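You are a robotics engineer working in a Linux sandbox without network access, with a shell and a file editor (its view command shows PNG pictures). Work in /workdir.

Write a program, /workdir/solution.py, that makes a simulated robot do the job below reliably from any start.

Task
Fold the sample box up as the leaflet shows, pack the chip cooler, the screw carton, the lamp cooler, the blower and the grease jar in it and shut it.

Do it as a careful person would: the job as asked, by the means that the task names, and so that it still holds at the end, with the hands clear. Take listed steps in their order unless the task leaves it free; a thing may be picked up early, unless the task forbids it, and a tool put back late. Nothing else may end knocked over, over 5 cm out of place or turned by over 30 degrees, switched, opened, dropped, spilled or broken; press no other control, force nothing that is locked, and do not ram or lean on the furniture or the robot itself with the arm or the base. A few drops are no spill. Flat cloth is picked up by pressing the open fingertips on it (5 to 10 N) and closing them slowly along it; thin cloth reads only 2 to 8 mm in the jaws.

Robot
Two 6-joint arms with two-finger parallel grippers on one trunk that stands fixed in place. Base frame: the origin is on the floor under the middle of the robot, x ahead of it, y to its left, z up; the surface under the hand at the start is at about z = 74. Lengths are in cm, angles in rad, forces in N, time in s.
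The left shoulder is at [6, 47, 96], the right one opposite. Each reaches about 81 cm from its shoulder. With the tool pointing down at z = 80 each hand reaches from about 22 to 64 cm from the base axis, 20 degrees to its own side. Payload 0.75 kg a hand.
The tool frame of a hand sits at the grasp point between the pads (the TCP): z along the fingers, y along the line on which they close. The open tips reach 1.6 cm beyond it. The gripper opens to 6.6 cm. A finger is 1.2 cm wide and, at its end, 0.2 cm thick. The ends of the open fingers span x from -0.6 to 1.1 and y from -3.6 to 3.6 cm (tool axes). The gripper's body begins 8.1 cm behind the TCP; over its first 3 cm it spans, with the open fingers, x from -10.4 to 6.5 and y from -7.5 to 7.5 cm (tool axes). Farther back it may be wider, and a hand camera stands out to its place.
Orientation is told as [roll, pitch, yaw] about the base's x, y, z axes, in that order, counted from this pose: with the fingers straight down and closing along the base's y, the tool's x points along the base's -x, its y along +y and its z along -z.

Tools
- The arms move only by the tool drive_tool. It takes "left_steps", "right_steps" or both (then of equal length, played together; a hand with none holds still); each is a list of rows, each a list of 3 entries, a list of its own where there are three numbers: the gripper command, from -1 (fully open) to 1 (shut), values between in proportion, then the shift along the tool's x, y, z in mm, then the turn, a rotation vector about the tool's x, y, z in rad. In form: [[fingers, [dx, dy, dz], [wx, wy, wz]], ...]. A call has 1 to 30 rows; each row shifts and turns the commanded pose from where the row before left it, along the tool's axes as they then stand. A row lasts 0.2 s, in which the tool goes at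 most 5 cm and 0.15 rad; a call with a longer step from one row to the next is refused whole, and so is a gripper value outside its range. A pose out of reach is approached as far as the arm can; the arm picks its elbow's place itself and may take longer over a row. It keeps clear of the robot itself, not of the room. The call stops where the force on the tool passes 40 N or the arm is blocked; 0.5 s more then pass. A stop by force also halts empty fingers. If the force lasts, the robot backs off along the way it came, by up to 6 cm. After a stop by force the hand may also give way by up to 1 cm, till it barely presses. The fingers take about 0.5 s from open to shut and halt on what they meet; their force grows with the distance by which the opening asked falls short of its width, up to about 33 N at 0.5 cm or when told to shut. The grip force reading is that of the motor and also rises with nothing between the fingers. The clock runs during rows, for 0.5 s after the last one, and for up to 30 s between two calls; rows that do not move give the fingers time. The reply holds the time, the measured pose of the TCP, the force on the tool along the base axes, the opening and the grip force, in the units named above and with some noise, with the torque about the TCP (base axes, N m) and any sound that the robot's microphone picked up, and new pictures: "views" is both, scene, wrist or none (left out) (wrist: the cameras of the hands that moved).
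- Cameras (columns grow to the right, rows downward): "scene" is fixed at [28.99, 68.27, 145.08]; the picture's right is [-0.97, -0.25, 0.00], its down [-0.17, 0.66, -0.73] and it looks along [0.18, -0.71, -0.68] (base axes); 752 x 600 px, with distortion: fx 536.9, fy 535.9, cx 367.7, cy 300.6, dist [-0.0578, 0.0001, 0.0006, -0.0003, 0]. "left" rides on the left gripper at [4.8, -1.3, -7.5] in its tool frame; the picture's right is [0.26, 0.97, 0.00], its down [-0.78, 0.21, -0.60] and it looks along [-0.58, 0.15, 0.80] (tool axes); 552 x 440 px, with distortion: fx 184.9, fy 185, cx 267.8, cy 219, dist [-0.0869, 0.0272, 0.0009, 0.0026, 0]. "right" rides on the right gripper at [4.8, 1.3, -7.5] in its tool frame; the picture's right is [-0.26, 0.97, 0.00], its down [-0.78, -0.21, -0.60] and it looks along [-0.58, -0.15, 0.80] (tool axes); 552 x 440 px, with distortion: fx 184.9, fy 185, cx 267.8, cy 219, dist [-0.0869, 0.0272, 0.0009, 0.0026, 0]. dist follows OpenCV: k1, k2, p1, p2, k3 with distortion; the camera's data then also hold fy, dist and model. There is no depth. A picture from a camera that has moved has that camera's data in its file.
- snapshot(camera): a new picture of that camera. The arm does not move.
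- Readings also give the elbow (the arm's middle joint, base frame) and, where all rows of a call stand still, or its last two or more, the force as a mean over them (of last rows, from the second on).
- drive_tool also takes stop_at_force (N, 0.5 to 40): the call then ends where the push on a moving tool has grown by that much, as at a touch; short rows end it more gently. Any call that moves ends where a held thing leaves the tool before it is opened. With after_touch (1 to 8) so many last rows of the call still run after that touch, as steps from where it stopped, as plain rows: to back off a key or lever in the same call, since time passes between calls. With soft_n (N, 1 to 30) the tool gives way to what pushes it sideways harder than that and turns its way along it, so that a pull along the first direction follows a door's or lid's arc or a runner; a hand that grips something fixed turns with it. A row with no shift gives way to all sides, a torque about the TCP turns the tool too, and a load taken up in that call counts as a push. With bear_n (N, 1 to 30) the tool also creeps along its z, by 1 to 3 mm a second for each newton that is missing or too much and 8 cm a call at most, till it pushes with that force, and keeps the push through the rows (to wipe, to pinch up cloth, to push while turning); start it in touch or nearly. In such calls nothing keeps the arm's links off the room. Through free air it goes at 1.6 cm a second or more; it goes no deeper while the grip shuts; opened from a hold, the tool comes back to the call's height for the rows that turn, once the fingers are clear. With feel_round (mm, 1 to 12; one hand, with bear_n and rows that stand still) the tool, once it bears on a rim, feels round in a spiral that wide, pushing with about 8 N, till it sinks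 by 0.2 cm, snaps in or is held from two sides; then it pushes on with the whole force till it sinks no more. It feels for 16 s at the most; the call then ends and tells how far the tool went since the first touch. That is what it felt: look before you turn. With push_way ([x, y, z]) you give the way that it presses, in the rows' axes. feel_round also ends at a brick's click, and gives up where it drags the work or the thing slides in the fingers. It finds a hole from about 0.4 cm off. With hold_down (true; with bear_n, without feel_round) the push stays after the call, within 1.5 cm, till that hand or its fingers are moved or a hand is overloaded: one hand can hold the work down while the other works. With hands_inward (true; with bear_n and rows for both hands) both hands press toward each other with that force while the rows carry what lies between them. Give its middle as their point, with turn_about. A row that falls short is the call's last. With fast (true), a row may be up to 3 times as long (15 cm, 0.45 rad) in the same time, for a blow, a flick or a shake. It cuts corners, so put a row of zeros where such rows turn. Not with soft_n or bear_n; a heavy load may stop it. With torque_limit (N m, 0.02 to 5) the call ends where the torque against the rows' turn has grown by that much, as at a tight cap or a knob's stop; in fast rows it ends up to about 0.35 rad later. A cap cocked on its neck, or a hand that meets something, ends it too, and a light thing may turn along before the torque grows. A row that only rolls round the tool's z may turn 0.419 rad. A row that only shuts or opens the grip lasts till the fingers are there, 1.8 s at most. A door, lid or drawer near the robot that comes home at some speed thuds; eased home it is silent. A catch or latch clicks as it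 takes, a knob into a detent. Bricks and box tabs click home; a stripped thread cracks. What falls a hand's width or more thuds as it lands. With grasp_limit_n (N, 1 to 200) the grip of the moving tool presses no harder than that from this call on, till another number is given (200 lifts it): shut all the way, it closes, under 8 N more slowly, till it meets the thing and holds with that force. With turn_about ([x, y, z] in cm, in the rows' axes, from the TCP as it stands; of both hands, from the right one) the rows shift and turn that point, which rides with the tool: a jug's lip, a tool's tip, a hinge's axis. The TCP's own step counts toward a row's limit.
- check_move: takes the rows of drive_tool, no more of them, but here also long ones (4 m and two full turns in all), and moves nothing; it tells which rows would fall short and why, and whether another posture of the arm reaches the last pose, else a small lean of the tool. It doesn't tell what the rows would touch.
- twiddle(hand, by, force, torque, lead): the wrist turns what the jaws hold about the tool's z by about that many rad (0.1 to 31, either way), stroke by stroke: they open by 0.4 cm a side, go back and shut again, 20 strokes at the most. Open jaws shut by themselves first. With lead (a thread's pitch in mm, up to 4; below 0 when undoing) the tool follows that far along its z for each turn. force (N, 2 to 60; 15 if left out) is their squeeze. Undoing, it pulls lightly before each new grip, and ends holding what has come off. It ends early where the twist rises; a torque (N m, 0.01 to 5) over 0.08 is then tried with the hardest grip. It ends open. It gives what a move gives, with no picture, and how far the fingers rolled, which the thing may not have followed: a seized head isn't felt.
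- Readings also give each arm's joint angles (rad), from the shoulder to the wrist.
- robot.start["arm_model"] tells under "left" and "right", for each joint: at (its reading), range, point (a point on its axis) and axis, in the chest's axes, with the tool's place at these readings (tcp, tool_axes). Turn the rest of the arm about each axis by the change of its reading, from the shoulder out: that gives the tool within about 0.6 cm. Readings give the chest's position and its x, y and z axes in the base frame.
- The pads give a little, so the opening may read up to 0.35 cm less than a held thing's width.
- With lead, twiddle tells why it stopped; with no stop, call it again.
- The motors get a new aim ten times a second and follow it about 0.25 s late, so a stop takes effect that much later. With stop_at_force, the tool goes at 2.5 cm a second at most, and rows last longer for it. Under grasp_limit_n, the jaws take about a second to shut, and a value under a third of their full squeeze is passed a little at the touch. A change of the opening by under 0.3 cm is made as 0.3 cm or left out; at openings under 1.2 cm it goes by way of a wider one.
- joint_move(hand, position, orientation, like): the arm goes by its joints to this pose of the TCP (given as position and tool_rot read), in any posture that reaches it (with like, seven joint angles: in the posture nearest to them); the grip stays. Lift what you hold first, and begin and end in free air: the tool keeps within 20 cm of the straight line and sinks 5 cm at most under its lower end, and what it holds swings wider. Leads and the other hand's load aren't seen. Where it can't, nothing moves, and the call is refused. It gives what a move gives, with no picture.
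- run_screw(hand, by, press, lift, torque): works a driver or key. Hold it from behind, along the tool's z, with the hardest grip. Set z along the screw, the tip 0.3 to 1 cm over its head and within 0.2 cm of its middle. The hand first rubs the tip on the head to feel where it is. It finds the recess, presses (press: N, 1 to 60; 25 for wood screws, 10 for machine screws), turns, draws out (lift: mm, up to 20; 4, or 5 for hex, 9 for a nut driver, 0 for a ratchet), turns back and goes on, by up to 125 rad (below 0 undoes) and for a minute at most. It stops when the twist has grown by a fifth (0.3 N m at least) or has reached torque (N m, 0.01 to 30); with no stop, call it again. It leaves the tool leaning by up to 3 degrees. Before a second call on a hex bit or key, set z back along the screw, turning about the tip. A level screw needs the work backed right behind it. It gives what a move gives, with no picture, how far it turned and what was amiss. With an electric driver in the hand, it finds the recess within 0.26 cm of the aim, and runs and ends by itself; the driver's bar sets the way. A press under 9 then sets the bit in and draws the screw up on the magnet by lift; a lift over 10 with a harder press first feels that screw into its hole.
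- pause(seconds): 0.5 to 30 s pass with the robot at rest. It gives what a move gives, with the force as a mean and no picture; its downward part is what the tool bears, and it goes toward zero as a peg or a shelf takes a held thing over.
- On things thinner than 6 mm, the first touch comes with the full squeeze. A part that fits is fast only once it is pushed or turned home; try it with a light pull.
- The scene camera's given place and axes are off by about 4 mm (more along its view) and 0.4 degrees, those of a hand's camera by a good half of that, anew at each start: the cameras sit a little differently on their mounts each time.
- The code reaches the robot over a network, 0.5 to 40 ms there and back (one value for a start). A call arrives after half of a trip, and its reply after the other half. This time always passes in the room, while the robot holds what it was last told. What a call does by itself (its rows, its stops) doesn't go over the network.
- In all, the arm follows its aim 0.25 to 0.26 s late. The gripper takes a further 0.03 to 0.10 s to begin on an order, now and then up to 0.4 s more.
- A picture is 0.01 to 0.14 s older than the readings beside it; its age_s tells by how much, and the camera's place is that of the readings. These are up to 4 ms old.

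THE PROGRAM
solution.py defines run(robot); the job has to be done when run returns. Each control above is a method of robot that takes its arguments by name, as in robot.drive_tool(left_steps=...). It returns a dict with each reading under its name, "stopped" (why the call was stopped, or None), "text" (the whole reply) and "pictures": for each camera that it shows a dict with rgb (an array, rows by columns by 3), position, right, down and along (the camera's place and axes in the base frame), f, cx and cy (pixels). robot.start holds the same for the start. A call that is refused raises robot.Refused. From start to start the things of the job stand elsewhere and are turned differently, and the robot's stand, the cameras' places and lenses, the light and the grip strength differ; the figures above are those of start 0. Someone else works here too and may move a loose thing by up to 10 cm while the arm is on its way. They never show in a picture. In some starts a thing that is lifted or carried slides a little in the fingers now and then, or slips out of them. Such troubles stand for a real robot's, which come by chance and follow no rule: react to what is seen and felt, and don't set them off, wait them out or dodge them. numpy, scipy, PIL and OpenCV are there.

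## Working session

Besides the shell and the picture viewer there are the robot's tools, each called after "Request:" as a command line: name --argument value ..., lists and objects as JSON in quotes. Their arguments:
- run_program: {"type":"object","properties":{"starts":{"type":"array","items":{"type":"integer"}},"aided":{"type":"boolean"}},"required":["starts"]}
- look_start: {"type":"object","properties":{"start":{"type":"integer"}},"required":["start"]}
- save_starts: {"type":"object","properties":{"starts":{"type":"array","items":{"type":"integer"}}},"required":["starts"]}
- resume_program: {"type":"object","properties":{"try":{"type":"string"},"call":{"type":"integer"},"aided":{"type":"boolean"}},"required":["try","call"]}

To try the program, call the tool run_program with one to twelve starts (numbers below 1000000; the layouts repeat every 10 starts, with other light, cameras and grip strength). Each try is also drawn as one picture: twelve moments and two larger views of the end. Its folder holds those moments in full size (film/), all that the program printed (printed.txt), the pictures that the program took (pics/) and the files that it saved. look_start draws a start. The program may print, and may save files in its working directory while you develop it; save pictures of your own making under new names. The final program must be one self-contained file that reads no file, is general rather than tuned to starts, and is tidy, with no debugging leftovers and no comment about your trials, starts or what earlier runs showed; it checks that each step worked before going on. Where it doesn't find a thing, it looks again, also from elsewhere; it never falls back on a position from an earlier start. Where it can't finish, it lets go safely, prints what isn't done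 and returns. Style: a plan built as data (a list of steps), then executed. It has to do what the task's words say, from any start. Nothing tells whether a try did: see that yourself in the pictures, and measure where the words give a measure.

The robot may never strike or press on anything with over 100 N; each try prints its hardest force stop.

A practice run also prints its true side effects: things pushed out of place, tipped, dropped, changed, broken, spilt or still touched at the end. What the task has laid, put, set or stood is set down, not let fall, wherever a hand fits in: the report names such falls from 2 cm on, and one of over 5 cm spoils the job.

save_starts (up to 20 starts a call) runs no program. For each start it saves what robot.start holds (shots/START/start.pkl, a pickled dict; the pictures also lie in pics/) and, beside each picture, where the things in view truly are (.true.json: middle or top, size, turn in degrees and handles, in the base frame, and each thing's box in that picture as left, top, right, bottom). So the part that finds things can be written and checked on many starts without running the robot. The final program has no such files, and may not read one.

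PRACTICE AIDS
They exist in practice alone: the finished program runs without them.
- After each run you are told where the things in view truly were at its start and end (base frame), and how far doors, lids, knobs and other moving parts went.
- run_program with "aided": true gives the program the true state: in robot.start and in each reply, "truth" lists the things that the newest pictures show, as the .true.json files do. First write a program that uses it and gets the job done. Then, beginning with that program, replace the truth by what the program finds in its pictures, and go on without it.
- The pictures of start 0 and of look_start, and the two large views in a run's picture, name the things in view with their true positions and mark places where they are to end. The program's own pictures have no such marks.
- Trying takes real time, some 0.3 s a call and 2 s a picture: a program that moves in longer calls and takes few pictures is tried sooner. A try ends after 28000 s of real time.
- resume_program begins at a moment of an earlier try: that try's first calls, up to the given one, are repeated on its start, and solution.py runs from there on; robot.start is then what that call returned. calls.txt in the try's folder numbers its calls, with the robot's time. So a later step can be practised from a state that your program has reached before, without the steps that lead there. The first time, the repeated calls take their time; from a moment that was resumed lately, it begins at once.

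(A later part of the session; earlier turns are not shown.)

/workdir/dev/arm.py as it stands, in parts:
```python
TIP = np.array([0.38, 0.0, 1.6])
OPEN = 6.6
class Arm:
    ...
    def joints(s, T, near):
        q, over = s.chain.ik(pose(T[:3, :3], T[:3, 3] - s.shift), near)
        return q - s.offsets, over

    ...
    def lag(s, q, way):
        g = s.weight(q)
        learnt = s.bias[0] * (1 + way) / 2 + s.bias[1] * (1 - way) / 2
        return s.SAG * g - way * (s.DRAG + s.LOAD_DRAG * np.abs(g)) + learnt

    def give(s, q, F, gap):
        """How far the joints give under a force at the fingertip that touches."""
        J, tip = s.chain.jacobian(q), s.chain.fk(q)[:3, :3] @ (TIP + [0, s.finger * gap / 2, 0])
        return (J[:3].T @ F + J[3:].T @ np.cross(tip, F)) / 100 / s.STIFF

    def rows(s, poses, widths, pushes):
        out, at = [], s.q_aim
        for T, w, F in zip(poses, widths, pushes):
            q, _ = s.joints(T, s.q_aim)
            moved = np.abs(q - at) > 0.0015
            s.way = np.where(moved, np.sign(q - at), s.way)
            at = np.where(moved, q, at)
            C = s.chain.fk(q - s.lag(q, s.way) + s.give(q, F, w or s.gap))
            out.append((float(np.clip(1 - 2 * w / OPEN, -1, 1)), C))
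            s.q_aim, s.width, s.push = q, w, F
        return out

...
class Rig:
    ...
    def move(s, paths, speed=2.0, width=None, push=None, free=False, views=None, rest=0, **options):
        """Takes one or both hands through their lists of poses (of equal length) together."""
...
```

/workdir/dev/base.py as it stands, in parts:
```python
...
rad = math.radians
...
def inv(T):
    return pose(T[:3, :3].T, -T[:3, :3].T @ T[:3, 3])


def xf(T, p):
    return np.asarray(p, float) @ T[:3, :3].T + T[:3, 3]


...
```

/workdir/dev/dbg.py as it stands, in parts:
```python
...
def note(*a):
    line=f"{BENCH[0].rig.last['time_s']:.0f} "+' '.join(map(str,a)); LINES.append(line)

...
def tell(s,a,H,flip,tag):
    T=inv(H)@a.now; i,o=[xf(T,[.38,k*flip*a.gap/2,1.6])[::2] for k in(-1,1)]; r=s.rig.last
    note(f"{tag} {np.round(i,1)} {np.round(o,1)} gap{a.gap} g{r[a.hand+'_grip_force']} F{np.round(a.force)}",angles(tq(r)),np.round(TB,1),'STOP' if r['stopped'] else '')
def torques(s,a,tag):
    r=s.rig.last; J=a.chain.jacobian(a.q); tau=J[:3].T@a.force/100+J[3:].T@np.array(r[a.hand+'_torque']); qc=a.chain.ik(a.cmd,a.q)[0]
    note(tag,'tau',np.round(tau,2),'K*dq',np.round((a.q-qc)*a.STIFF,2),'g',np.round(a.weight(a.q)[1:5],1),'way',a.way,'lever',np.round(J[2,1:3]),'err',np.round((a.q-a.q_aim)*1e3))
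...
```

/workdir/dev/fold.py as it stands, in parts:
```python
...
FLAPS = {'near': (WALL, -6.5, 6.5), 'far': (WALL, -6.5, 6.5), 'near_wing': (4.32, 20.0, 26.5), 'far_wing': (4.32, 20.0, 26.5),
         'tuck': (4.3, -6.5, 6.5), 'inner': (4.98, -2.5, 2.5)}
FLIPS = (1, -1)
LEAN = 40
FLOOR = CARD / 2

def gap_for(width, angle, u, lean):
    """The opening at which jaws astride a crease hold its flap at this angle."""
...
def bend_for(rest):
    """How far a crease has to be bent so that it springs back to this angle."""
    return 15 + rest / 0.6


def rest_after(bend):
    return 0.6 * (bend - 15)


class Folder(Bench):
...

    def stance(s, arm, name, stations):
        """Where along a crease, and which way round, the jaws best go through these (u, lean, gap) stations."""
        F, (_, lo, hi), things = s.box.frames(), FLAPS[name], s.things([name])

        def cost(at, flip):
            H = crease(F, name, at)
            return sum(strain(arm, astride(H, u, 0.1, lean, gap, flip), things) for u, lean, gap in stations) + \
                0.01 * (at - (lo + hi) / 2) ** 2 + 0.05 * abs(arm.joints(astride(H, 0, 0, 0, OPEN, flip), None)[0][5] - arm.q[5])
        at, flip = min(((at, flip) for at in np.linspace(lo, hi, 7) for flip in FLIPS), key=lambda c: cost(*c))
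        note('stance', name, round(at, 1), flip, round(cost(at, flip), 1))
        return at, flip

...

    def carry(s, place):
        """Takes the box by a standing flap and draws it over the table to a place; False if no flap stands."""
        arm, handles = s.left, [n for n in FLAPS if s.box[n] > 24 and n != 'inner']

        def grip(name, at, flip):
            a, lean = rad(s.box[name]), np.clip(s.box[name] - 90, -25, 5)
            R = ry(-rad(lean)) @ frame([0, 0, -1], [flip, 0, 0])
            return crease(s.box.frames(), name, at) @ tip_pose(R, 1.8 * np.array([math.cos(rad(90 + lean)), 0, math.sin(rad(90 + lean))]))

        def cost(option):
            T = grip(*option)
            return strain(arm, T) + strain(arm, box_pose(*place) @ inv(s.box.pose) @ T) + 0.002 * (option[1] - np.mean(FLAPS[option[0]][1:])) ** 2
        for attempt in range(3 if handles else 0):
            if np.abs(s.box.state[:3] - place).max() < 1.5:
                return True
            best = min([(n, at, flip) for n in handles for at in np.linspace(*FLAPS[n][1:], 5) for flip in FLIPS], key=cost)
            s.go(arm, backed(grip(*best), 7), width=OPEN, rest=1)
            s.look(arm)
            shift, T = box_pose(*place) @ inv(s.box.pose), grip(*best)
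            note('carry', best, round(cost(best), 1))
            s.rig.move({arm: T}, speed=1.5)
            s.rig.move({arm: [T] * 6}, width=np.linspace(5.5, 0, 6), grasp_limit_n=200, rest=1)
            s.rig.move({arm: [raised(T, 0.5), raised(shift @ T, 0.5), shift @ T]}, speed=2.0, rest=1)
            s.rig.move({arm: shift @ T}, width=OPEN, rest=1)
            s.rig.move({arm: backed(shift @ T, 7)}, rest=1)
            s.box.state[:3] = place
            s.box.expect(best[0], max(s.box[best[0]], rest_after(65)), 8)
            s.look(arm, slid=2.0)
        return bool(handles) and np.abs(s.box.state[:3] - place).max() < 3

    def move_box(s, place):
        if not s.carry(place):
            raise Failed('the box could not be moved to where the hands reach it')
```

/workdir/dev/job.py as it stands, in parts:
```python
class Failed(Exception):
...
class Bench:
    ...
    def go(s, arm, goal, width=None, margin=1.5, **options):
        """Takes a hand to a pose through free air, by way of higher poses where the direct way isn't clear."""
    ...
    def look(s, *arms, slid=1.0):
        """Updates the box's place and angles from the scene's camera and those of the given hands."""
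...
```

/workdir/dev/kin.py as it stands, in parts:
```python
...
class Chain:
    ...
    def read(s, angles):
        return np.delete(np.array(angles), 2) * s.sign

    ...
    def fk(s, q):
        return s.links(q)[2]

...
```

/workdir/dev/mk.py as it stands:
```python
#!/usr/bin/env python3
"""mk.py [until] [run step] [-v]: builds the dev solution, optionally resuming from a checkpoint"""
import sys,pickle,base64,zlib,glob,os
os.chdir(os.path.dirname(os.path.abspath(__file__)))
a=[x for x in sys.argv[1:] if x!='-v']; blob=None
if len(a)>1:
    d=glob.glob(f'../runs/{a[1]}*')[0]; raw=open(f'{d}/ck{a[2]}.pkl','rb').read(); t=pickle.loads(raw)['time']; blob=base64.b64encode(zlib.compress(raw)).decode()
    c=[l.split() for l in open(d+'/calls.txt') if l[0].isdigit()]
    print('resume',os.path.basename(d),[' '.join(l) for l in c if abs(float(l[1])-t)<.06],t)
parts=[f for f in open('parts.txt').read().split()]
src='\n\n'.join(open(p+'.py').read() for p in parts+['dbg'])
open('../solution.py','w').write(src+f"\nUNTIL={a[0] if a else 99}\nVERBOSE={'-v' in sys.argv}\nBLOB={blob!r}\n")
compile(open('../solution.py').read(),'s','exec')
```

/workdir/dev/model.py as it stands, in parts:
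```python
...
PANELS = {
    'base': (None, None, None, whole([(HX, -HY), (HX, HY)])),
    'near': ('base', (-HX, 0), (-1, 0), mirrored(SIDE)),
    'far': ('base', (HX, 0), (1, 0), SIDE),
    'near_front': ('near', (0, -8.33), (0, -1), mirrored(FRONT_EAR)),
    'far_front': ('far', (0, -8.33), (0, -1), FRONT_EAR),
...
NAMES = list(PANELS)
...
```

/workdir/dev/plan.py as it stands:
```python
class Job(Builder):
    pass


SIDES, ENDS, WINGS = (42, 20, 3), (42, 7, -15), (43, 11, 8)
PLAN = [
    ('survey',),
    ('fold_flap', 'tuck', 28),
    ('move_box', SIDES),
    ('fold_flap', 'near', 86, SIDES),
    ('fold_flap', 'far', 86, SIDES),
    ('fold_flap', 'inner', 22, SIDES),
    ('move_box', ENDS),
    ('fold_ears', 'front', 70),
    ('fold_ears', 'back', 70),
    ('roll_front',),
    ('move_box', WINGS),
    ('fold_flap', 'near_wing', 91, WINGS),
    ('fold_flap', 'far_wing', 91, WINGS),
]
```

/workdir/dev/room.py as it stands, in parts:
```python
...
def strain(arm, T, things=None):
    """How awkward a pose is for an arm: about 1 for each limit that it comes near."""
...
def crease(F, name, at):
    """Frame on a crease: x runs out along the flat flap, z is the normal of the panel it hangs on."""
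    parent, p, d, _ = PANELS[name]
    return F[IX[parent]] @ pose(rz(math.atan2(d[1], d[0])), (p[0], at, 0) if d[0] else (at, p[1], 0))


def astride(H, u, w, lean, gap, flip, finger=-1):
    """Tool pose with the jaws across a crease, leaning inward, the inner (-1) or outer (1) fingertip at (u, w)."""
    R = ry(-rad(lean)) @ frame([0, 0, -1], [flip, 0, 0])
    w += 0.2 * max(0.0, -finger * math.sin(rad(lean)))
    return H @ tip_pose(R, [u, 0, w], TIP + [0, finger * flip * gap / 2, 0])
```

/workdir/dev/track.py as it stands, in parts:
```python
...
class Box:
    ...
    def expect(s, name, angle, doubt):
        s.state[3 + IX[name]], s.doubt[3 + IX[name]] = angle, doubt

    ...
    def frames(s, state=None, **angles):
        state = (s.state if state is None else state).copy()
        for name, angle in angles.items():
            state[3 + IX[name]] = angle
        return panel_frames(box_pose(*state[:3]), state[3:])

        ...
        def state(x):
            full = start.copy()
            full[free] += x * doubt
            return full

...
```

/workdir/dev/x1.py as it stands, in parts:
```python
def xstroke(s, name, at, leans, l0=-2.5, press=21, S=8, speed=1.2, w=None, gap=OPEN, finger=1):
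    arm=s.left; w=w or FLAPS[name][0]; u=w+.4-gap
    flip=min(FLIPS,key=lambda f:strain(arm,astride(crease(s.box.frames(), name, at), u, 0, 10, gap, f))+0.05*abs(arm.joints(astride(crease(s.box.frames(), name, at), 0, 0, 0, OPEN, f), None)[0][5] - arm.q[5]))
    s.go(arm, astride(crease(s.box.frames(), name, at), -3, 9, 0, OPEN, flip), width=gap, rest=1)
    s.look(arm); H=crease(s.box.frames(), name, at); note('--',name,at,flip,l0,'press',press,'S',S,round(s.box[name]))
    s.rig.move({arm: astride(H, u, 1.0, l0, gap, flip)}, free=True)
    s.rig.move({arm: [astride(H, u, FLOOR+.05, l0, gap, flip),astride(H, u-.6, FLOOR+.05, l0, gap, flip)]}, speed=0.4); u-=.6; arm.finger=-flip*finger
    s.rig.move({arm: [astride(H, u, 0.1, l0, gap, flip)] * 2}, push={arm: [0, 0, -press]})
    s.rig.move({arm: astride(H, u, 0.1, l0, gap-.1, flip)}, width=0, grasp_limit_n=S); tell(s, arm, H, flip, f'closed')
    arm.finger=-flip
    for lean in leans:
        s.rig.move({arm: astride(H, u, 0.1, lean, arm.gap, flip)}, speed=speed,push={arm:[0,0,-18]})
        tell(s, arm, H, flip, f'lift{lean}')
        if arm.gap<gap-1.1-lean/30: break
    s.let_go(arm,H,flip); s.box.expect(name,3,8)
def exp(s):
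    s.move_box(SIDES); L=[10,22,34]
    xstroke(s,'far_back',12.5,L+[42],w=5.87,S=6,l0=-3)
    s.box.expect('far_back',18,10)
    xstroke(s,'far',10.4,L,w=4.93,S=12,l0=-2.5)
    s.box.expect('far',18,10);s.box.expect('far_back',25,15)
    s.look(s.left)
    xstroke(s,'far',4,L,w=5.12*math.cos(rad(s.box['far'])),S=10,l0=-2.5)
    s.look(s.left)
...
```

```bash
cd /workdir/dev; python3 - <<'E'
s=open('x1.py').read()
s=s.replace("finger=1):","finger=1, lp=18):").replace("push={arm:[0,0,-18]})","push={arm:[0,0,-lp]})")
s=s.replace("        s.rig.move({arm: astride(H, u, 0.1, lean, arm.gap, flip)}, speed=speed,","        s.rig.move({arm: astride(H, u, 0.1, lean, arm.gap, flip)}, speed=speed,")
s=s.replace("    for lean in leans:","    s.rig.move({arm: astride(H, u, 0.1, l0+3, arm.gap, flip)}, push={arm:[0,0,-lp]}); tell(s, arm, H, flip, f'lp{lp}'); torques(s,arm,'')\n    for lean in leans:")
s=s.replace("tell(s, arm, H, flip, f'lift{lean}')","tell(s, arm, H, flip, f'lift{lean}'); torques(s,arm,'')")
s=s[:s.index('def exp')]+'''def exp(s):
    s.move_box(SIDES); L=[6,10,16,24]
    xstroke(s,'far',4,L,S=12,lp=29)
    xstroke(s,'far',4,L,S=16,lp=32)
    s.look(s.left)
Job.exp=exp
PLAN[4]=('exp',)
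'''
open('x1.py','w').write(s)
E
./mk.py 5 027 4
```

```text
resume 027_start1 ['168 267.8 s drive_tool', '169 267.8 s snapshot'] 267.8
```

Request:
resume_program --try "027_start1" --call 169 --aided true

```text
start 1: the program ran to its end; ended at 312 s after 39 calls; force stops 0; side effects: none; picture: runs/043_start1/film.png
truly, at the start (base frame, cm): sample box middle [42.0, 3.9, 74.1], turned 13.0 degrees; chip cooler middle [36.5, -21.9, 75.2], turned -65.0 degrees; sample box inside top [42.0, 4.0, 74.3], turned 13.0 degrees; screw carton middle [42.6, -34.2, 75.1], turned -107.0 degrees; lamp cooler middle [46.3, -25.4, 75.2], turned -98.0 degrees; blower middle [60.3, -19.6, 75.0], turned -125.0 degrees; grease jar middle [57.0, -35.9, 75.4], turned -105.0 degrees; sample box left side middle [29.6, 1.0, 74.1], turned to 0.0 degrees (shut 90.0, open 0.0); sample box left back ear middle [27.1, 11.9, 74.1], turned to 0.0 degrees (shut 90.0, open 0.0); sample box left front ear middle [32.1, -9.9, 74.1], turned to -0.0 degrees (shut 90.0, open 0.0); sample box back wall middle [39.5, 14.8, 74.1], turned to -0.0 degrees (shut 90.0, open 0.0); sample box front wall middle [44.5, -7.1, 74.1], turned to -0.0 degrees (shut 90.0, open 0.0); sample box wall top middle [45.2, -9.9, 74.1], turned to -0.0 degrees (shut 90.0, open 0.0); sample box left lid wing middle [25.6, 23.0, 74.1], turned to 0.0 degrees (shut 90.0, open 0.0); sample box inner wall middle [45.8, -12.6, 74.1], turned to -0.0 degrees (shut 90.0, open 0.0); sample box lid middle [37.1, 25.3, 74.1], turned to -0.0 degrees (shut 90.0, open 0.0)
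truly, at the end (base frame, cm): sample box middle [41.6, 20.5, 74.2], turned 4.0 degrees; chip cooler middle [36.5, -22.4, 75.2], turned -69.0 degrees; sample box inside top [41.6, 20.7, 74.3], turned 4.0 degrees; screw carton middle [42.6, -34.2, 75.1], turned -107.0 degrees; lamp cooler middle [46.3, -25.4, 75.2], turned -98.0 degrees; blower middle [60.3, -19.6, 75.0], turned -125.0 degrees; grease jar middle [57.0, -35.9, 75.4], turned -105.0 degrees; sample box right side middle [54.3, 21.4, 74.2], turned to 0.0 degrees (shut 90.0, open 0.0); sample box right back ear middle [53.5, 32.5, 74.2], turned to 0.1 degrees (shut 90.0, open 0.0); sample box back wall middle [40.9, 31.7, 74.1], turned to -0.0 degrees (shut 90.0, open 0.0); sample box right front ear middle [55.0, 10.1, 74.2], turned to 0.5 degrees (shut 90.0, open 0.0); sample box right lid wing middle [51.8, 43.5, 74.2], turned to 0.1 degrees (shut 90.0, open 0.0); sample box front wall middle [42.4, 9.3, 74.2], turned to 0.2 degrees (shut 90.0, open 0.0); sample box wall top middle [42.6, 6.4, 74.2], turned to 0.1 degrees (shut 90.0, open 0.0); sample box lid middle [40.2, 42.4, 74.1], turned to -0.0 degrees (shut 90.0, open 0.0); sample box left side middle [31.2, 19.8, 76.7], turned to 82.9 degrees (shut 90.0, open 0.0)
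truly, parts that move: sample box left side turns from 90 (shut) to 0 (open) degrees: 0 at the start, 0 to 84.4 on the way, 82.9 at the end; sample box left back ear turns from 90 (shut) to 0 (open) degrees: 0 at the start, -8.3 to 0 on the way, -8.3 at the end; sample box left front ear turns from 90 (shut) to 0 (open) degrees: -0 at the start, -8.3 to -0 on the way, -8.3 at the end; sample box back wall turns from 90 (shut) to 0 (open) degrees: -0 at the start, -0.2 to -0 on the way, -0 at the end; sample box front wall turns from 90 (shut) to 0 (open) degrees: -0 at the start, -0 to 0.5 on the way, 0.2 at the end; sample box wall top turns from 90 (shut) to 0 (open) degrees: -0 at the start, -0 to 0.1 on the way, 0.1 at the end; sample box left lid wing turns from 90 (shut) to 0 (open) degrees: 0 at the start, 0 to 0.1 on the way, 0.1 at the end; sample box inner wall turns from 90 (shut) to 0 (open) degrees: -0 at the start, -0 to -0 on the way, 0 at the end
```

```bash
cd /workdir/dev; W=190 ./n | grep -v look | sed 's/n8. nF-8 nB-8//; s/ err .*//'
```

```text
/workdir/runs/043_start1
268 == 4 exp
270 carry ('near', (0.0), -1) 0.0
281 -- far 4 1 -2.5 press 21 S 12 0
286 closed [-1.6 0.1] [5. -0.1] gap6.52 g12.2 F[16. -8. 14.]  T35 [42.2 20.5 3.] 
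287 lp29 [-1.6 0.1] [4.9 0.2] gap6.5 g12.3 F[17. -9. 20.] n83 f4 nF-8 nB-8 T35 [42.2 20.5 3.] 
287 tau [-0.16 -13.19 -10.95 -0.48 -3. -0.24] K*dq [0.08 -5.43 -5.34 -0.12 0.14 -0.06] g [5.2 2. 0.3 0.3] way [-1. -1. 1. 1. -1. -1.] lever [-53. -27.]
288 lift6 [-1.6 0.1] [4.9 0.8] gap6.48 g11.4 F[19. -9. 19.] n83 f11 nF-8 nB-8 T35 [42.2 20.5 3.] 
288 tau [0.4 -13.23 -12.1 0.09 -3.9 -0.1] K*dq [0.3 -4.75 -6.97 -0.05 -0.12 0.08] g [5.1 2.1 0.2 0.4] way [-1. -1. 1. 1. -1. -1.] lever [-53. -27.]
290 lift10 [-1.6 0.1] [1.5 0.5] gap3.14 g5.2 F[-7. 1. 28.]  T35 [42. 20.5 4.] 
290 tau [-1.1 -12.89 -4.73 -0.28 0.87 -0.03] K*dq [-0.23 -6.45 -2.04 -0.05 0.68 0.03] g [5. 2. 0.2 0.4] way [-1. -1. 1. 1. -1. -1.] lever [-51. -27.]
294 -- far 4 1 -2.5 press 21 S 16 0
304 closed [-1.5 0.1] [5. -0.2] gap6.52 g13.8 F[8. -4. 28.]  T35 [41.8 20.5 4.] 
306 lp32 [-1.5 0.1] [5. 0.2] gap6.5 g15.5 F[18. -9. 21.] n83 f5 nF-8 nB-8 T35 [41.8 20.5 4.] 
306 tau [0.22 -13.92 -11.77 -0.37 -3.3 -0.27] K*dq [0.03 -7.76 -4.11 -0.12 -0.2 -0.06] g [5.2 2. 0.3 0.3] way [-1. -1. 1. 1. -1. -1.] lever [-53. -27.]
306 lift6 [-1.6 0.1] [4.9 0.8] gap6.48 g14.7 F[22. -10. 18.] n83 f10 nF-8 nB-8 T35 [41.8 20.5 4.] 
306 tau [0.33 -13.53 -13.24 0.17 -4.56 -0.09] K*dq [0.29 -5.53 -8.38 -0.06 0.05 0.1] g [5.1 2.1 0.2 0.4] way [-1. -1. 1. 1. -1. -1.] lever [-52. -27.]
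309 lift10 [-1.2 0.1] [0.3 0.3] gap1.54 g5.0 F[-9. 0. 30.]  T35 [41.7 20.5 4.] 
309 tau [-1.92 -12.79 -3.99 -0.25 1.5 0.13] K*dq [-0.47 -7.63 -1.98 -0.07 0.94 0.03] g [5. 2. 0.2 0.4] way [-1. -1. 1. 1. -1. -1.] lever [-51. -26.]
```

```bash
cd /workdir/dev; python3 - <<'E'
s=open('x1.py').read()
s=s.replace("; torques(s,arm,'')","")
s=s[:s.index('def exp')]+'''def exp(s):
    s.move_box(SIDES); L=[10,16,24,34]
    xstroke(s,'far_back',12.5,[34],w=5.87,S=6,l0=-3)
    s.box.expect('far_back',12,10)
    xstroke(s,'far',10.4,L,w=4.93,S=12,l0=-2.5,lp=28)
    s.box.expect('far',15,10);s.box.expect('far_back',20,15)
    s.look(s.left)
    xstroke(s,'far',4,L,w=5.12*math.cos(rad(s.box['far'])),S=12,l0=-2.5,lp=28)
    s.look(s.left)
Job.exp=exp
PLAN[4]=('exp',)
'''
open('x1.py','w').write(s)
E
./mk.py 5 027 4
```

```text
resume 027_start1 ['168 267.8 s drive_tool', '169 267.8 s snapshot'] 267.8
```

Request:
resume_program --try "027_start1" --call 169 --aided true

```text
start 1: the program ran to its end; ended at 348 s after 57 calls; force stops 0; side effects: none; picture: runs/044_start1/film.png
truly, at the start (base frame, cm): sample box middle [42.0, 3.9, 74.1], turned 13.0 degrees; chip cooler middle [36.5, -21.9, 75.2], turned -65.0 degrees; sample box inside top [42.0, 4.0, 74.3], turned 13.0 degrees; screw carton middle [42.6, -34.2, 75.1], turned -107.0 degrees; lamp cooler middle [46.3, -25.4, 75.2], turned -98.0 degrees; blower middle [60.3, -19.6, 75.0], turned -125.0 degrees; grease jar middle [57.0, -35.9, 75.4], turned -105.0 degrees; sample box left side middle [29.6, 1.0, 74.1], turned to 0.0 degrees (shut 90.0, open 0.0); sample box left back ear middle [27.1, 11.9, 74.1], turned to 0.0 degrees (shut 90.0, open 0.0); sample box left front ear middle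 [32.1, -9.9, 74.1], turned to -0.0 degrees (shut 90.0, open 0.0); sample box back wall middle [39.5, 14.8, 74.1], turned to -0.0 degrees (shut 90.0, open 0.0); sample box front wall middle [44.5, -7.1, 74.1], turned to -0.0 degrees (shut 90.0, open 0.0); sample box wall top middle [45.2, -9.9, 74.1], turned to -0.0 degrees (shut 90.0, open 0.0); sample box left lid wing middle [25.6, 23.0, 74.1], turned to 0.0 degrees (shut 90.0, open 0.0); sample box inner wall middle [45.8, -12.6, 74.1], turned to -0.0 degrees (shut 90.0, open 0.0); sample box lid middle [37.1, 25.3, 74.1], turned to -0.0 degrees (shut 90.0, open 0.0)
truly, at the end (base frame, cm): sample box middle [37.9, 19.7, 74.1], turned 8.0 degrees; chip cooler middle [36.5, -22.4, 75.2], turned -69.0 degrees; sample box inside top [37.9, 19.9, 74.3], turned 8.0 degrees; screw carton middle [42.6, -34.2, 75.1], turned -107.0 degrees; lamp cooler middle [46.3, -25.4, 75.2], turned -98.0 degrees; blower middle [60.3, -19.6, 75.0], turned -125.0 degrees; grease jar middle [57.0, -35.9, 75.4], turned -105.0 degrees; sample box right side middle [50.4, 21.4, 74.8], turned to 15.0 degrees (shut 90.0, open 0.0); sample box right back ear middle [48.7, 32.4, 75.3], turned to 10.4 degrees (shut 90.0, open 0.0); sample box right front ear middle [51.9, 10.3, 74.8], turned to 0.4 degrees (shut 90.0, open 0.0); sample box back wall middle [36.4, 30.8, 74.2], turned to 0.0 degrees (shut 90.0, open 0.0); sample box right lid wing middle [46.4, 43.4, 74.2], turned to 0.4 degrees (shut 90.0, open 0.0); sample box front wall middle [39.4, 8.6, 74.2], turned to 0.1 degrees (shut 90.0, open 0.0); sample box wall top middle [39.8, 5.7, 74.2], turned to 0.0 degrees (shut 90.0, open 0.0); sample box lid middle [34.9, 41.4, 74.1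], turned to -0.0 degrees (shut 90.0, open 0.0); sample box left side middle [27.5, 18.3, 76.7], turned to 82.6 degrees (shut 90.0, open 0.0)
truly, parts that move: sample box left side turns from 90 (shut) to 0 (open) degrees: 0 at the start, 0 to 84.3 on the way, 82.6 at the end; sample box left back ear turns from 90 (shut) to 0 (open) degrees: 0 at the start, -8.3 to 0 on the way, -6.8 at the end; sample box left front ear turns from 90 (shut) to 0 (open) degrees: -0 at the start, -8.3 to -0 on the way, -8.3 at the end; sample box back wall turns from 90 (shut) to 0 (open) degrees: -0 at the start, -0.1 to 4.3 on the way, 0 at the end; sample box front wall turns from 90 (shut) to 0 (open) degrees: -0 at the start, -0 to 0.3 on the way, 0.1 at the end; sample box wall top turns from 90 (shut) to 0 (open) degrees: -0 at the start, -0 to -0 on the way, 0 at the end; sample box left lid wing turns from 90 (shut) to 0 (open) degrees: 0 at the start, 0 to 0.1 on the way, 0.1 at the end; sample box inner wall turns from 90 (shut) to 0 (open) degrees: -0 at the start, -0 to -0 on the way, 0 at the end
SHORT ['row 2 (row 2: joint 6 at its end (1 is at the shoulder); short by 0.5 cm and 0.052 rad)']
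```

```bash
cd /workdir/dev; W=190 ./n | grep -v look | sed 's/ nF-8 nB-8//; s/ err .*//'
```

```text
/workdir/runs/044_start1
268 == 4 exp
270 carry ('near', (0.0), -1) 0.0
283 -- far_back 12.5 1 -3 press 21 S 6 0
293 closed [-0.6 0.1] [5.7 -0.1] gap6.37 g7.1 F[-1. -2. 27.] n83 T35 [42.2 20.4 3.] 
294 lp18 [-0.6 0.1] [5.7 0.2] gap6.37 g7.0 F[-8. 2. 20.] n83 fB3 T35 [42.2 20.4 3.] 
296 lift34 [-0.9 0.2] [2.7 2.1] gap4.03 g0.0 F[4. 7. 19.] n83 fB10 T35 [42.1 20.3 4.] 
305 -- far 10.4 -1 -2.5 press 21 S 12 0
315 closed [-1.7 0.] [4.8 -0.2] gap6.54 g12.8 F[9. -3. 31.] n83 fB10 T35 [42.1 20.3 4.] 
315 lp28 [-1.7 0.1] [4.8 0.2] gap6.52 g12.0 F[15. -7. 18.] n83 f4 fB10 T35 [42.1 20.3 4.] 
317 lift10 [-2. 0.1] [4.3 1.2] gap6.4 g12.3 F[22. -7. 16.] n83 f15 fB15 K2 T35 [41.9 20.4 4.] 
318 lift16 [-2.1 0.1] [3.9 1.8] gap6.29 g12.5 F[23. -7. 16.] n83 f21 fB20 K4 T35 [41.8 20.4 4.] 
320 lift24 [-2.2 0.1] [3.3 2.5] gap5.97 g10.2 F[18. -4. 14.] n83 f31 nF-8 nB-6 fB22 K4 T35 [41.6 20.4 4.] 
323 lift34 [-2.1 -0.1] [1.8 2.1] gap4.46 g13.2 F[-2. 1. 9.] n83 f26 nF-8 nB-7 fB11 T35 [40. 20.1 6.] 
328 -- far 4 -1 -2.5 press 21 S 12 12
341 closed [-1.7 0.1] [4.8 -0.2] gap6.52 g12.5 F[8. -4. 30.] n83 f13 nF-8 nB-7 fB10 T35 [39.6 19.9 5.] 
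342 lp28 [-1.7 0.1] [4.8 0.2] gap6.5 g11.9 F[13. -8. 19.] n83 f17 nF-8 nB-7 fB10 T35 [39.6 19.9 5.] 
343 lift10 [-1.7 0.1] [4. 1.1] gap5.72 g7.5 F[12. -3. 18.] n83 f29 nF-8 nB-7 fB10 T35 [39. 19.9 6.] 
344 lift16 [-1.9 0.1] [3.2 1.5] gap5.26 g8.8 F[20. -6. 14.] n83 f33 nF-8 nB-7 fB10 T35 [38.5 19.9 7.] 
345 lift24 [-1.8 0.2] [2.4 1.9] gap4.62 g10.5 F[20. -7. 15.] n83 f39 nF-8 nB-7 fB10 T35 [37.9 19.7 8.] 
```

```bash
cd /workdir/dev; python3 - <<'E'
s=open('x1.py').read()
s=s[:s.index('def exp')]+'''def exp(s):
    s.move_box(SIDES); L=[10,16,24,34]
    xstroke(s,'far',4,L,S=8,lp=30)
    xstroke(s,'far_back',12.5,[30],w=5.87,S=6,l0=-3)
    s.box.expect('far_back',12,10)
    xstroke(s,'far',10.4,L,w=4.93,S=7,l0=-2.5,lp=28)
    s.box.expect('far',15,10);s.box.expect('far_back',20,15)
    s.look(s.left)
    xstroke(s,'far',4,L,w=5.12*math.cos(rad(s.box['far'])),S=6,l0=-2.5,lp=28)
    s.box.expect('far',25,15)
    s.look(s.left)
Job.exp=exp
PLAN[4]=('exp',)
'''
s=s.replace("if arm.gap<gap-1.1-lean/30: break","if arm.gap<2.5: break").replace("0.05*abs(","0.01*abs(")
open('x1.py','w').write(s)
E
./mk.py 5 027 4
```

```text
resume 027_start1 ['168 267.8 s drive_tool', '169 267.8 s snapshot'] 267.8
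```

Request:
resume_program --try "027_start1" --call 169 --aided true

```text
start 1: the program ran to its end; ended at 362 s after 71 calls; force stops 0; side effects: none; picture: runs/045_start1/film.png
truly, at the start (base frame, cm): sample box middle [42.0, 3.9, 74.1], turned 13.0 degrees; chip cooler middle [36.5, -21.9, 75.2], turned -65.0 degrees; sample box inside top [42.0, 4.0, 74.3], turned 13.0 degrees; screw carton middle [42.6, -34.2, 75.1], turned -107.0 degrees; lamp cooler middle [46.3, -25.4, 75.2], turned -98.0 degrees; blower middle [60.3, -19.6, 75.0], turned -125.0 degrees; grease jar middle [57.0, -35.9, 75.4], turned -105.0 degrees; sample box left side middle [29.6, 1.0, 74.1], turned to 0.0 degrees (shut 90.0, open 0.0); sample box left back ear middle [27.1, 11.9, 74.1], turned to 0.0 degrees (shut 90.0, open 0.0); sample box left front ear middle [32.1, -9.9, 74.1], turned to -0.0 degrees (shut 90.0, open 0.0); sample box back wall middle [39.5, 14.8, 74.1], turned to -0.0 degrees (shut 90.0, open 0.0); sample box front wall middle [44.5, -7.1, 74.1], turned to -0.0 degrees (shut 90.0, open 0.0); sample box wall top middle [45.2, -9.9, 74.1], turned to -0.0 degrees (shut 90.0, open 0.0); sample box left lid wing middle [25.6, 23.0, 74.1], turned to 0.0 degrees (shut 90.0, open 0.0); sample box inner wall middle [45.8, -12.6, 74.1], turned to -0.0 degrees (shut 90.0, open 0.0); sample box lid middle [37.1, 25.3, 74.1], turned to -0.0 degrees (shut 90.0, open 0.0)
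truly, at the end (base frame, cm): sample box middle [38.8, 20.0, 74.2], turned 5.0 degrees; chip cooler middle [36.5, -22.4, 75.2], turned -69.0 degrees; sample box inside top [38.8, 20.2, 74.3], turned 5.0 degrees; screw carton middle [42.6, -34.2, 75.1], turned -107.0 degrees; lamp cooler middle [46.3, -25.4, 75.2], turned -98.0 degrees; blower middle [60.3, -19.6, 75.0], turned -125.0 degrees; grease jar middle [57.0, -35.9, 75.4], turned -105.0 degrees; sample box right side middle [51.1, 21.1, 75.4], turned to 30.1 degrees (shut 90.0, open 0.0); sample box right back ear middle [49.9, 32.1, 75.9], turned to 10.5 degrees (shut 90.0, open 0.0); sample box right front ear middle [52.0, 9.9, 75.4], turned to 0.4 degrees (shut 90.0, open 0.0); sample box back wall middle [37.8, 31.2, 74.2], turned to 0.0 degrees (shut 90.0, open 0.0); sample box right lid wing middle [48.5, 43.2, 74.2], turned to 0.1 degrees (shut 90.0, open 0.0); sample box front wall middle [39.7, 8.8, 74.2], turned to 0.0 degrees (shut 90.0, open 0.0); sample box wall top middle [40.0, 5.9, 74.2], turned to 0.0 degrees (shut 90.0, open 0.0); sample box lid middle [36.9, 41.8, 74.2], turned to -0.0 degrees (shut 90.0, open 0.0); sample box left side middle [28.3, 19.1, 76.7], turned to 82.6 degrees (shut 90.0, open 0.0)
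truly, parts that move: sample box left side turns from 90 (shut) to 0 (open) degrees: 0 at the start, 0 to 84.3 on the way, 82.6 at the end; sample box left back ear turns from 90 (shut) to 0 (open) degrees: 0 at the start, -8.3 to 0 on the way, -8.3 at the end; sample box left front ear turns from 90 (shut) to 0 (open) degrees: -0 at the start, -8.3 to -0 on the way, -8.3 at the end; sample box back wall turns from 90 (shut) to 0 (open) degrees: -0 at the start, -0.2 to 4 on the way, 0 at the end; sample box front wall turns from 90 (shut) to 0 (open) degrees: -0 at the start, -0 to 0.4 on the way, 0 at the end; sample box wall top turns from 90 (shut) to 0 (open) degrees: -0 at the start, -0 to -0 on the way, 0 at the end; sample box left lid wing turns from 90 (shut) to 0 (open) degrees: 0 at the start, 0 to 0.1 on the way, 0.1 at the end; sample box inner wall turns from 90 (shut) to 0 (open) degrees: -0 at the start, -0 to -0 on the way, 0 at the end
```

```bash
cd /workdir/dev; W=190 ./n | grep -v look | sed 's/ nF-8 nB-8//; s/ err .*//'
```

```text
/workdir/runs/045_start1
268 == 4 exp
270 carry ('near', (0.0), -1) 0.0
281 -- far 4 1 -2.5 press 21 S 8 0
286 closed [-1.6 0.1] [4.9 -0.1] gap6.5 g6.1 F[16. -9. 15.] n83 T35 [42. 20.4 3.] 
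287 lp30 [-1.6 0.1] [4.9 0.2] gap6.48 g7.5 F[16. -7. 22.] n83 f4 T35 [42. 20.4 3.] 
289 lift10 [-1.7 0.1] [4.6 1.2] gap6.4 g6.8 F[23. -10. 18.] n83 f14 T35 [41.9 20.4 3.] 
290 lift16 [-1.8 0.1] [2.2 1.1] gap4.12 g0.0 F[4. -3. 21.] n83 T35 [41.8 20.4 3.] 
291 lift24 [-1.8 0.1] [-0.5 0.6] gap1.41 g0.1 F[8. -6. 19.] n83 T35 [41.8 20.4 3.] 
299 -- far_back 12.5 1 -3 press 21 S 6 0
309 closed [-0.4 0.1] [5.7 -0.] gap6.14 g6.6 F[-6. -2. 26.] n83 T35 [41.9 20.4 3.] 
309 lp18 [-0.4 0.1] [5.7 0.3] gap6.12 g6.7 F[-10. 2. 21.] n83 fB3 T35 [41.9 20.4 3.] 
312 lift30 [-0.6 0.2] [4.8 2.8] gap5.99 g7.7 F[-9. 17. 25.] n83 fB30 T35 [41.9 20.2 4.] 
320 -- far 10.4 1 -2.5 press 21 S 7 1
329 closed [-1.7 0.1] [4.8 -0.2] gap6.55 g6.6 F[8. -2. 29.] n83 fB10 T35 [41.9 20.2 4.] 
330 lp28 [-1.8 0.1] [4.8 0.2] gap6.54 g6.0 F[15. -6. 18.] n83 f4 fB10 T35 [41.9 20.2 4.] 
331 lift10 [-1.9 0.1] [4.5 1.1] gap6.48 g4.5 F[20. -8. 14.] n83 f13 fB16 T35 [41.8 20.2 4.] 
332 lift16 [-2.2 0.1] [3.9 1.8] gap6.4 g6.4 F[20. -6. 16.] n83 f18 fB22 T35 [41.5 20.2 5.] 
334 lift24 [-2.3 0.1] [3.5 2.5] gap6.21 g4.9 F[19. -7. 16.] n83 f28 fB25 K4 T35 [41.5 20.3 5.] 
335 lift34 [-2.2 0.2] [2.8 3.4] gap5.95 g6.3 F[6. -3. 17.] n83 f41 fB24 K4 T35 [41.5 20.3 5.] 
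341 -- far 4 1 -2.5 press 21 S 6 17
351 closed [-1.8 0.1] [4.7 -0.1] gap6.52 g6.2 F[4. 0. 27.] n83 f17 fB10 T35 [40.8 20.2 5.] 
352 lp28 [-1.8 0.1] [4.7 0.2] gap6.48 g5.8 F[14. -8. 19.] n83 f20 fB10 T35 [40.8 20.2 5.] 
353 lift10 [-1.9 0.1] [4.3 1.2] gap6.33 g6.4 F[21. -9. 14.] n83 f33 fB10 T35 [40.7 20.2 5.] 
355 lift16 [-2.2 0.1] [3.7 1.7] gap6.12 g6.1 F[19. -7. 16.] n83 f40 fB10 T35 [40.3 20.2 5.] 
356 lift24 [-2.2 0.2] [3.2 2.4] gap5.93 g6.4 F[20. -10. 16.] n83 f50 fB10 T35 [40.3 20.2 5.] 
358 lift34 [-2.2 0.2] [2.4 3.2] gap5.57 g6.6 F[8. -0. 16.] n83 f64 fB10 T35 [40.3 20.2 6.] 
```

```bash
cd /workdir/dev; python3 - <<'E'
s=open('arm.py').read()
s=s.replace("""            C = s.chain.fk(q - s.lag(q, s.way) + s.give(q, F, w or s.gap))
""","""            relief = 1 - np.array([0, 0.5, 0, 0, 0, 0]) * min(1.0, -F[2] / 12)
            C = s.chain.fk(q - s.lag(q, s.way * relief) + s.give(q, F, w or s.gap))
""")
open('arm.py','w').write(s)
s=open('fold.py').read()
a=s.index('    def stance'); b=s.index('    def carry')
s=s[:a]+'''    def stance(s, arm, name, spots, stations):
        """At which spot along a crease, and which way round, the jaws best go through these (u, lean, gap) stations."""
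        F, things = s.box.frames(), s.things([name] + [n for n in NAMES if PANELS[n][0] == name])

        def cost(at, flip):
            H = crease(F, name, at)
            return sum(strain(arm, astride(H, u, 0.1, lean, gap, flip), things) for u, lean, gap in stations) + \\
                0.01 * (at - np.mean(spots)) ** 2 + 0.03 * abs(arm.joints(astride(H, 0, 0, 0, OPEN, flip), None)[0][5] - arm.q[5])
        at, flip = min(((at, flip) for at in spots for flip in FLIPS), key=lambda c: cost(*c))
        note('stance', name, round(at, 1), flip, round(cost(at, flip), 1))
        return at, flip

    def fold_flap(s, name, rest, place=None):
        """Bends a flap up, stroke by stroke, until it stays at the wanted angle."""
        arm, extra, reached, ear = s.left, 0, 0, name + '_back'
        for stroke in range(16):
            if place and np.abs(s.box.state[:3] - place).max() > 4:
                s.carry(place)
            if s.box[name] > rest - 2:
                return
            flap, (width, lo, hi), bend = name, FLAPS[name], bend_for(rest) + extra
            if ear in FLAPS and s.box[name] < 6 and (name == 'far' or stroke > 0):
                # A flat side gives the finger little hold; the raised edge of its ear gives more.
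                if s.box[ear] < 7:
                    flap, (width, lo, hi), bend = ear, FLAPS[ear], 31
                else:
                    width, lo, hi = 4.93, 10.4, 10.4
            at, flip = s.stance(arm, flap, np.linspace(lo, hi, 7), [(-1.5, UPRIGHT, OPEN), (-1.5, LEAN, 5)])
            s.go(arm, astride(crease(s.box.frames(), flap, at), -3, 9, 0, OPEN, flip), width=OPEN, rest=1)
            s.look(arm)
            angle, H = max(0.0, s.box[flap]), crease(s.box.frames(), flap, at)
            if angle < 40:
                reached = s.lift_stroke(arm, H, flip, width, angle, bend + 4)
            else:
                reached = s.over_stroke(arm, H, flip, width, angle, bend)
            s.let_go(arm, H, flip)
            s.box.expect(flap, max(angle, rest_after(reached)), 12)
            s.look(arm)
            extra += (rest - s.box[name]) / 0.6 * (reached >= bend_for(rest))
        raise Failed(f'the {name} flap does not stay up')

    def pin(s, arm, H, flip, u, snug=0.0):
        """Sets the open jaws down astride a flap and presses the card on the table inside its crease."""
        s.rig.move({arm: astride(H, u + snug, 1.0, UPRIGHT, OPEN, flip)}, free=True)
        s.rig.move({arm: [astride(H, x, FLOOR + 0.05, UPRIGHT, OPEN, flip) for x in (u + snug, u)]}, speed=0.4)
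        arm.finger = -flip
        return not s.rig.move({arm: [astride(H, u, 0.1, UPRIGHT, OPEN, flip)] * 2}, push={arm: [0, 0, -PRESS]})['stopped']

    def lift_stroke(s, arm, H, flip, width, angle, bend):
        """The outer finger takes a low flap's edge up by friction as the hand leans; returns the bend reached."""
        u, reached = gap_for(width, angle, 0, 0) - 0.2 - OPEN, angle
        if not s.pin(arm, H, flip, u, snug=0.6):
            return reached
        s.rig.move({arm: astride(H, u, 0.1, UPRIGHT, OPEN - 0.1, flip)}, width=0, grasp_limit_n=8 if angle < 4 else 7)
        u = gap_for(width, angle, 0, 0) - arm.gap
        leans = np.linspace(UPRIGHT, LEAN, 43)
        hold = width * np.sin(rad(angle - UPRIGHT)) + u * np.sin(rad(UPRIGHT))
        angles = leans + np.degrees(np.arcsin(np.clip((hold - u * np.sin(np.radians(leans))) / width, -1, 1)))
        stations = [(a, p, gap_for(width, a, u, p)) for a, p in zip(angles, leans) if a < bend + 1]
        for part in np.array_split(np.array(stations), 2):
            r = s.rig.move({arm: [astride(H, u, 0.1, p, g, flip) for a, p, g in part[::-5][::-1]]}, speed=1.2)
            tell(s, arm, H, flip, f'lift {np.round(part[-1],1)}')
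            if r['stopped'] or arm.gap < part[-1, 2] - 1:
                return (reached + part[-1, 0]) / 2
            reached = part[-1, 0]
        return reached

    def over_stroke(s, arm, H, flip, width, angle, bend):
        """The closing jaws take a raised flap on over the pinning fingertip; returns the bend reached."""
        u = max(gap_for(width, angle, 0, 0) + 0.4 - OPEN, -0.95 * width, np.interp(bend, [150, 172], [-3.2, -4.4]))
        bend = min(bend, np.interp(-u, [2.0, 3.8], [135, 172]))
        if not s.pin(arm, H, flip, u):
            return angle
        angles = np.linspace(angle, bend, 2 + int((bend - angle) / 7))[1:]
        leans = np.interp(angles, [angle, max(angle + 10, 75), 150], [UPRIGHT, 5, LEAN])
        gaps = [min(OPEN, gap_for(width, a, u, p)) for a, p in zip(angles, leans)]
        r = s.rig.move({arm: [astride(H, u, 0.1, p, g, flip) for p, g in zip(leans, gaps)]}, width=gaps, speed=1.6,
                       push={arm: [0, 0, -16]}, grasp_limit_n=200, rest=1)
        tell(s, arm, H, flip, f'over {bend:.0f} u{u:.1f} want gap {gaps[-1]:.2f}')
        return (angle + bend) / 2 if r['stopped'] else bend

    def let_go(s, arm, H, flip):
        """Opens the jaws and rights the hand about the pinning fingertip, then lifts it off."""
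        T = inv(H) @ arm.now
        u, lean = xf(T, [TIP[0], -flip * arm.gap / 2, TIP[2]])[0], math.degrees(math.atan2(T[0, 2], -T[2, 2]))
        s.rig.move({arm: astride(H, u, 0.1, lean, arm.gap, flip)}, push={arm: [0, 0, -10]})
        arm.width, gaps, leans = arm.gap, np.linspace(arm.gap, OPEN, 4)[1:], np.linspace(lean, 0, 4)[1:]
        s.rig.move({arm: [astride(H, u, 0.1, p, g, flip) for p, g in zip(leans, gaps)]}, width=gaps, grasp_limit_n=200)
        s.rig.move({arm: arm.aim}, push={arm: [0, 0, 0]})
        arm.finger = 0
        s.rig.move({arm: [astride(H, u, w, 0, OPEN, flip) for w in (2, 8)]}, speed=2.5, rest=1)

'''+s[b:]
s=s.replace("'tuck': (4.3, -6.5, 6.5), 'inner': (4.98, -2.5, 2.5)}","'tuck': (4.3, -6.5, 6.5), 'near_back': (5.87, -12.5, -12.5), 'far_back': (5.87, 12.5, 12.5)}")
s=s.replace("LEAN = 40\n","UPRIGHT, LEAN, PRESS = -2.5, 39.5, 23\n").replace("if s.box[n] > 24 and n != 'inner']","if s.box[n] > 24 and 'back' not in n]")
open('fold.py','w').write(s)
s=open('plan.py').read()
s=s.replace("'near', 86","'near', 82").replace("'far', 86","'far', 82").replace("    ('fold_flap', 'inner', 22, SIDES),\n","").replace("(42, 7, -15)","(40, 10, -18)")
open('plan.py','w').write(s)
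E
echo "base kin cam model arm see track room job fold walls plan" > parts.txt; mv x1.py old/; ./mk.py 5 026 1
```

```text
resume 026_start1 ['41 107.1 s drive_tool', '42 107.1 s snapshot'] 107.1
```

Request:
resume_program --try "026_start1" --call 42 --aided true

```text
start 1: the program ran to its end; ended at 384 s after 225 calls; force stops 0; side effects: none; picture: runs/046_start1/film.png
truly, at the start (base frame, cm): sample box middle [42.0, 3.9, 74.1], turned 13.0 degrees; chip cooler middle [36.5, -21.9, 75.2], turned -65.0 degrees; sample box inside top [42.0, 4.0, 74.3], turned 13.0 degrees; screw carton middle [42.6, -34.2, 75.1], turned -107.0 degrees; lamp cooler middle [46.3, -25.4, 75.2], turned -98.0 degrees; blower middle [60.3, -19.6, 75.0], turned -125.0 degrees; grease jar middle [57.0, -35.9, 75.4], turned -105.0 degrees; sample box left side middle [29.6, 1.0, 74.1], turned to 0.0 degrees (shut 90.0, open 0.0); sample box left back ear middle [27.1, 11.9, 74.1], turned to 0.0 degrees (shut 90.0, open 0.0); sample box left front ear middle [32.1, -9.9, 74.1], turned to -0.0 degrees (shut 90.0, open 0.0); sample box back wall middle [39.5, 14.8, 74.1], turned to -0.0 degrees (shut 90.0, open 0.0); sample box front wall middle [44.5, -7.1, 74.1], turned to -0.0 degrees (shut 90.0, open 0.0); sample box wall top middle [45.2, -9.9, 74.1], turned to -0.0 degrees (shut 90.0, open 0.0); sample box left lid wing middle [25.6, 23.0, 74.1], turned to 0.0 degrees (shut 90.0, open 0.0); sample box inner wall middle [45.8, -12.6, 74.1], turned to -0.0 degrees (shut 90.0, open 0.0); sample box lid middle [37.1, 25.3, 74.1], turned to -0.0 degrees (shut 90.0, open 0.0)
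truly, at the end (base frame, cm): sample box middle [41.7, 4.3, 74.2], turned 14.0 degrees; chip cooler middle [36.5, -21.9, 75.2], turned -65.0 degrees; sample box inside top [41.7, 4.5, 74.3], turned 14.0 degrees; screw carton middle [42.6, -34.2, 75.1], turned -107.0 degrees; lamp cooler middle [46.3, -25.4, 75.2], turned -98.0 degrees; blower middle [60.3, -19.6, 75.0], turned -125.0 degrees; grease jar middle [57.0, -35.9, 75.4], turned -105.0 degrees; sample box lid flap middle [34.0, 35.5, 74.2], turned to 0.9 degrees (shut 90.0, open 0.0); sample box lid middle [36.4, 25.6, 74.1], turned to 0.0 degrees (shut 90.0, open 0.0); sample box right lid wing middle [47.7, 28.7, 74.2], turned to 0.2 degrees (shut 90.0, open 0.0); sample box left lid wing middle [25.0, 23.1, 74.2], turned to 0.0 degrees (shut 90.0, open 0.0); sample box back wall middle [39.0, 15.2, 74.2], turned to -0.0 degrees (shut 90.0, open 0.0); sample box right back ear middle [51.3, 18.2, 74.2], turned to 0.0 degrees (shut 90.0, open 0.0); sample box left back ear middle [26.7, 12.1, 74.2], turned to 0.2 degrees (shut 90.0, open 0.0); sample box right side middle [54.0, 7.4, 74.2], turned to 0.0 degrees (shut 90.0, open 0.0); sample box left side middle [29.4, 1.3, 74.2], turned to 0.0 degrees (shut 90.0, open 0.0)
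truly, parts that move: sample box left side turns from 90 (shut) to 0 (open) degrees: 0 at the start, 0 to 0 on the way, 0 at the end; sample box left back ear turns from 90 (shut) to 0 (open) degrees: 0 at the start, 0 to 0.3 on the way, 0.2 at the end; sample box left front ear turns from 90 (shut) to 0 (open) degrees: -0 at the start, -0 to -0 on the way, -0 at the end; sample box back wall turns from 90 (shut) to 0 (open) degrees: -0 at the start, -0.1 to -0 on the way, -0 at the end; sample box front wall turns from 90 (shut) to 0 (open) degrees: -0 at the start, -0 to -0 on the way, -0 at the end; sample box wall top turns from 90 (shut) to 0 (open) degrees: -0 at the start, -0 to -0 on the way, -0 at the end; sample box left lid wing turns from 90 (shut) to 0 (open) degrees: 0 at the start, 0 to 0 on the way, 0 at the end; sample box inner wall turns from 90 (shut) to 0 (open) degrees: -0 at the start, -0 to -0 on the way, 0 at the end
FAILED the tuck flap does not stay up
```

```bash
cd /workdir/dev; W=170 ./n | grep -v 'look\|stance' | sed 's/ nF-8 nB-8//'
```

```text
/workdir/runs/046_start1
107 == 1 fold_flap tuck 28
122 lift [31.9 18.5 6.3] [-2.2 0.1] [2.6 1.6] gap5.0 g0.0 F[-2. 3. 15.] T1 [42. 3.9 13.] 
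139 lift [34.9 17.5 6.2] [-2.1 0.1] [2.7 1.5] gap4.98 g0.3 F[-2. 2. 14.] [42. 4. 13.] 
156 lift [34.5 17.5 6.2] [-2.1 0.1] [2.6 1.5] gap4.9 g0.7 F[-1. -0. 15.] [41.9 4. 13.] 
174 lift [34.3 17.5 6.2] [-2.1 0.1] [2.8 1.5] gap5.17 g0.3 F[0. 3. 14.] T1 [41.9 4. 13.] 
191 lift [34.8 17.5 6.2] [-2. 0.1] [2.7 1.5] gap4.88 g0.0 F[-2. 3. 15.] T1 [41.9 4.1 13.] 
208 lift [34.8 17.5 6.2] [-2.2 0.1] [2.7 1.5] gap5.05 g0.2 F[-2. 2. 16.] T1 [41.8 4.2 13.] 
225 lift [34.7 17.5 6.2] [-2. 0.1] [2.6 1.5] gap4.75 g0.6 F[0. 2. 14.] T1 [41.8 4.3 14.] 
242 lift [34.7 17.5 6.2] [-2.1 0.1] [2.9 1.6] gap5.21 g0.1 F[-2. 3. 15.] [41.8 4.1 13.] 
260 lift [34.7 17.5 6.2] [-2. 0.2] [2.3 1.4] gap4.52 g0.3 F[0. 1. 14.] [41.8 4.2 14.] 
277 lift [34.5 17.5 6.2] [-2.1 0.1] [2.7 1.5] gap4.98 g0.1 F[-0. 1. 16.] [41.8 4.2 14.] 
294 lift [35.2 18.5 6.1] [-2. 0.1] [2.7 1.6] gap4.88 g0.1 F[-2. 3. 15.] T1 [41.7 4.3 14.] 
311 lift [35.6 17.5 6.2] [-2. 0.1] [2.5 1.5] gap4.71 g1.4 F[-0. -1. 13.] T1 [41.7 4.4 14.] 
328 lift [34.7 17.5 6.2] [-2. 0.1] [2.7 1.5] gap4.98 g0.1 F[-1. 4. 14.] [41.7 4.4 14.] 
346 lift [35.6 18.5 6.2] [-2.1 0.1] [2.6 1.6] gap4.9 g0.1 F[-2. 2. 15.] T1 [41.7 4.3 14.] 
363 lift [35. 17.5 6.2] [-2.2 0.1] [2.6 1.5] gap4.96 g0.0 F[-1. 3. 15.] T1 [41.7 4.3 14.] 
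380 lift [34.5 17.5 6.2] [-2.2 0.1] [2.8 1.5] gap5.17 g0.1 F[-1. 2. 15.] [41.7 4.3 14.] 
```

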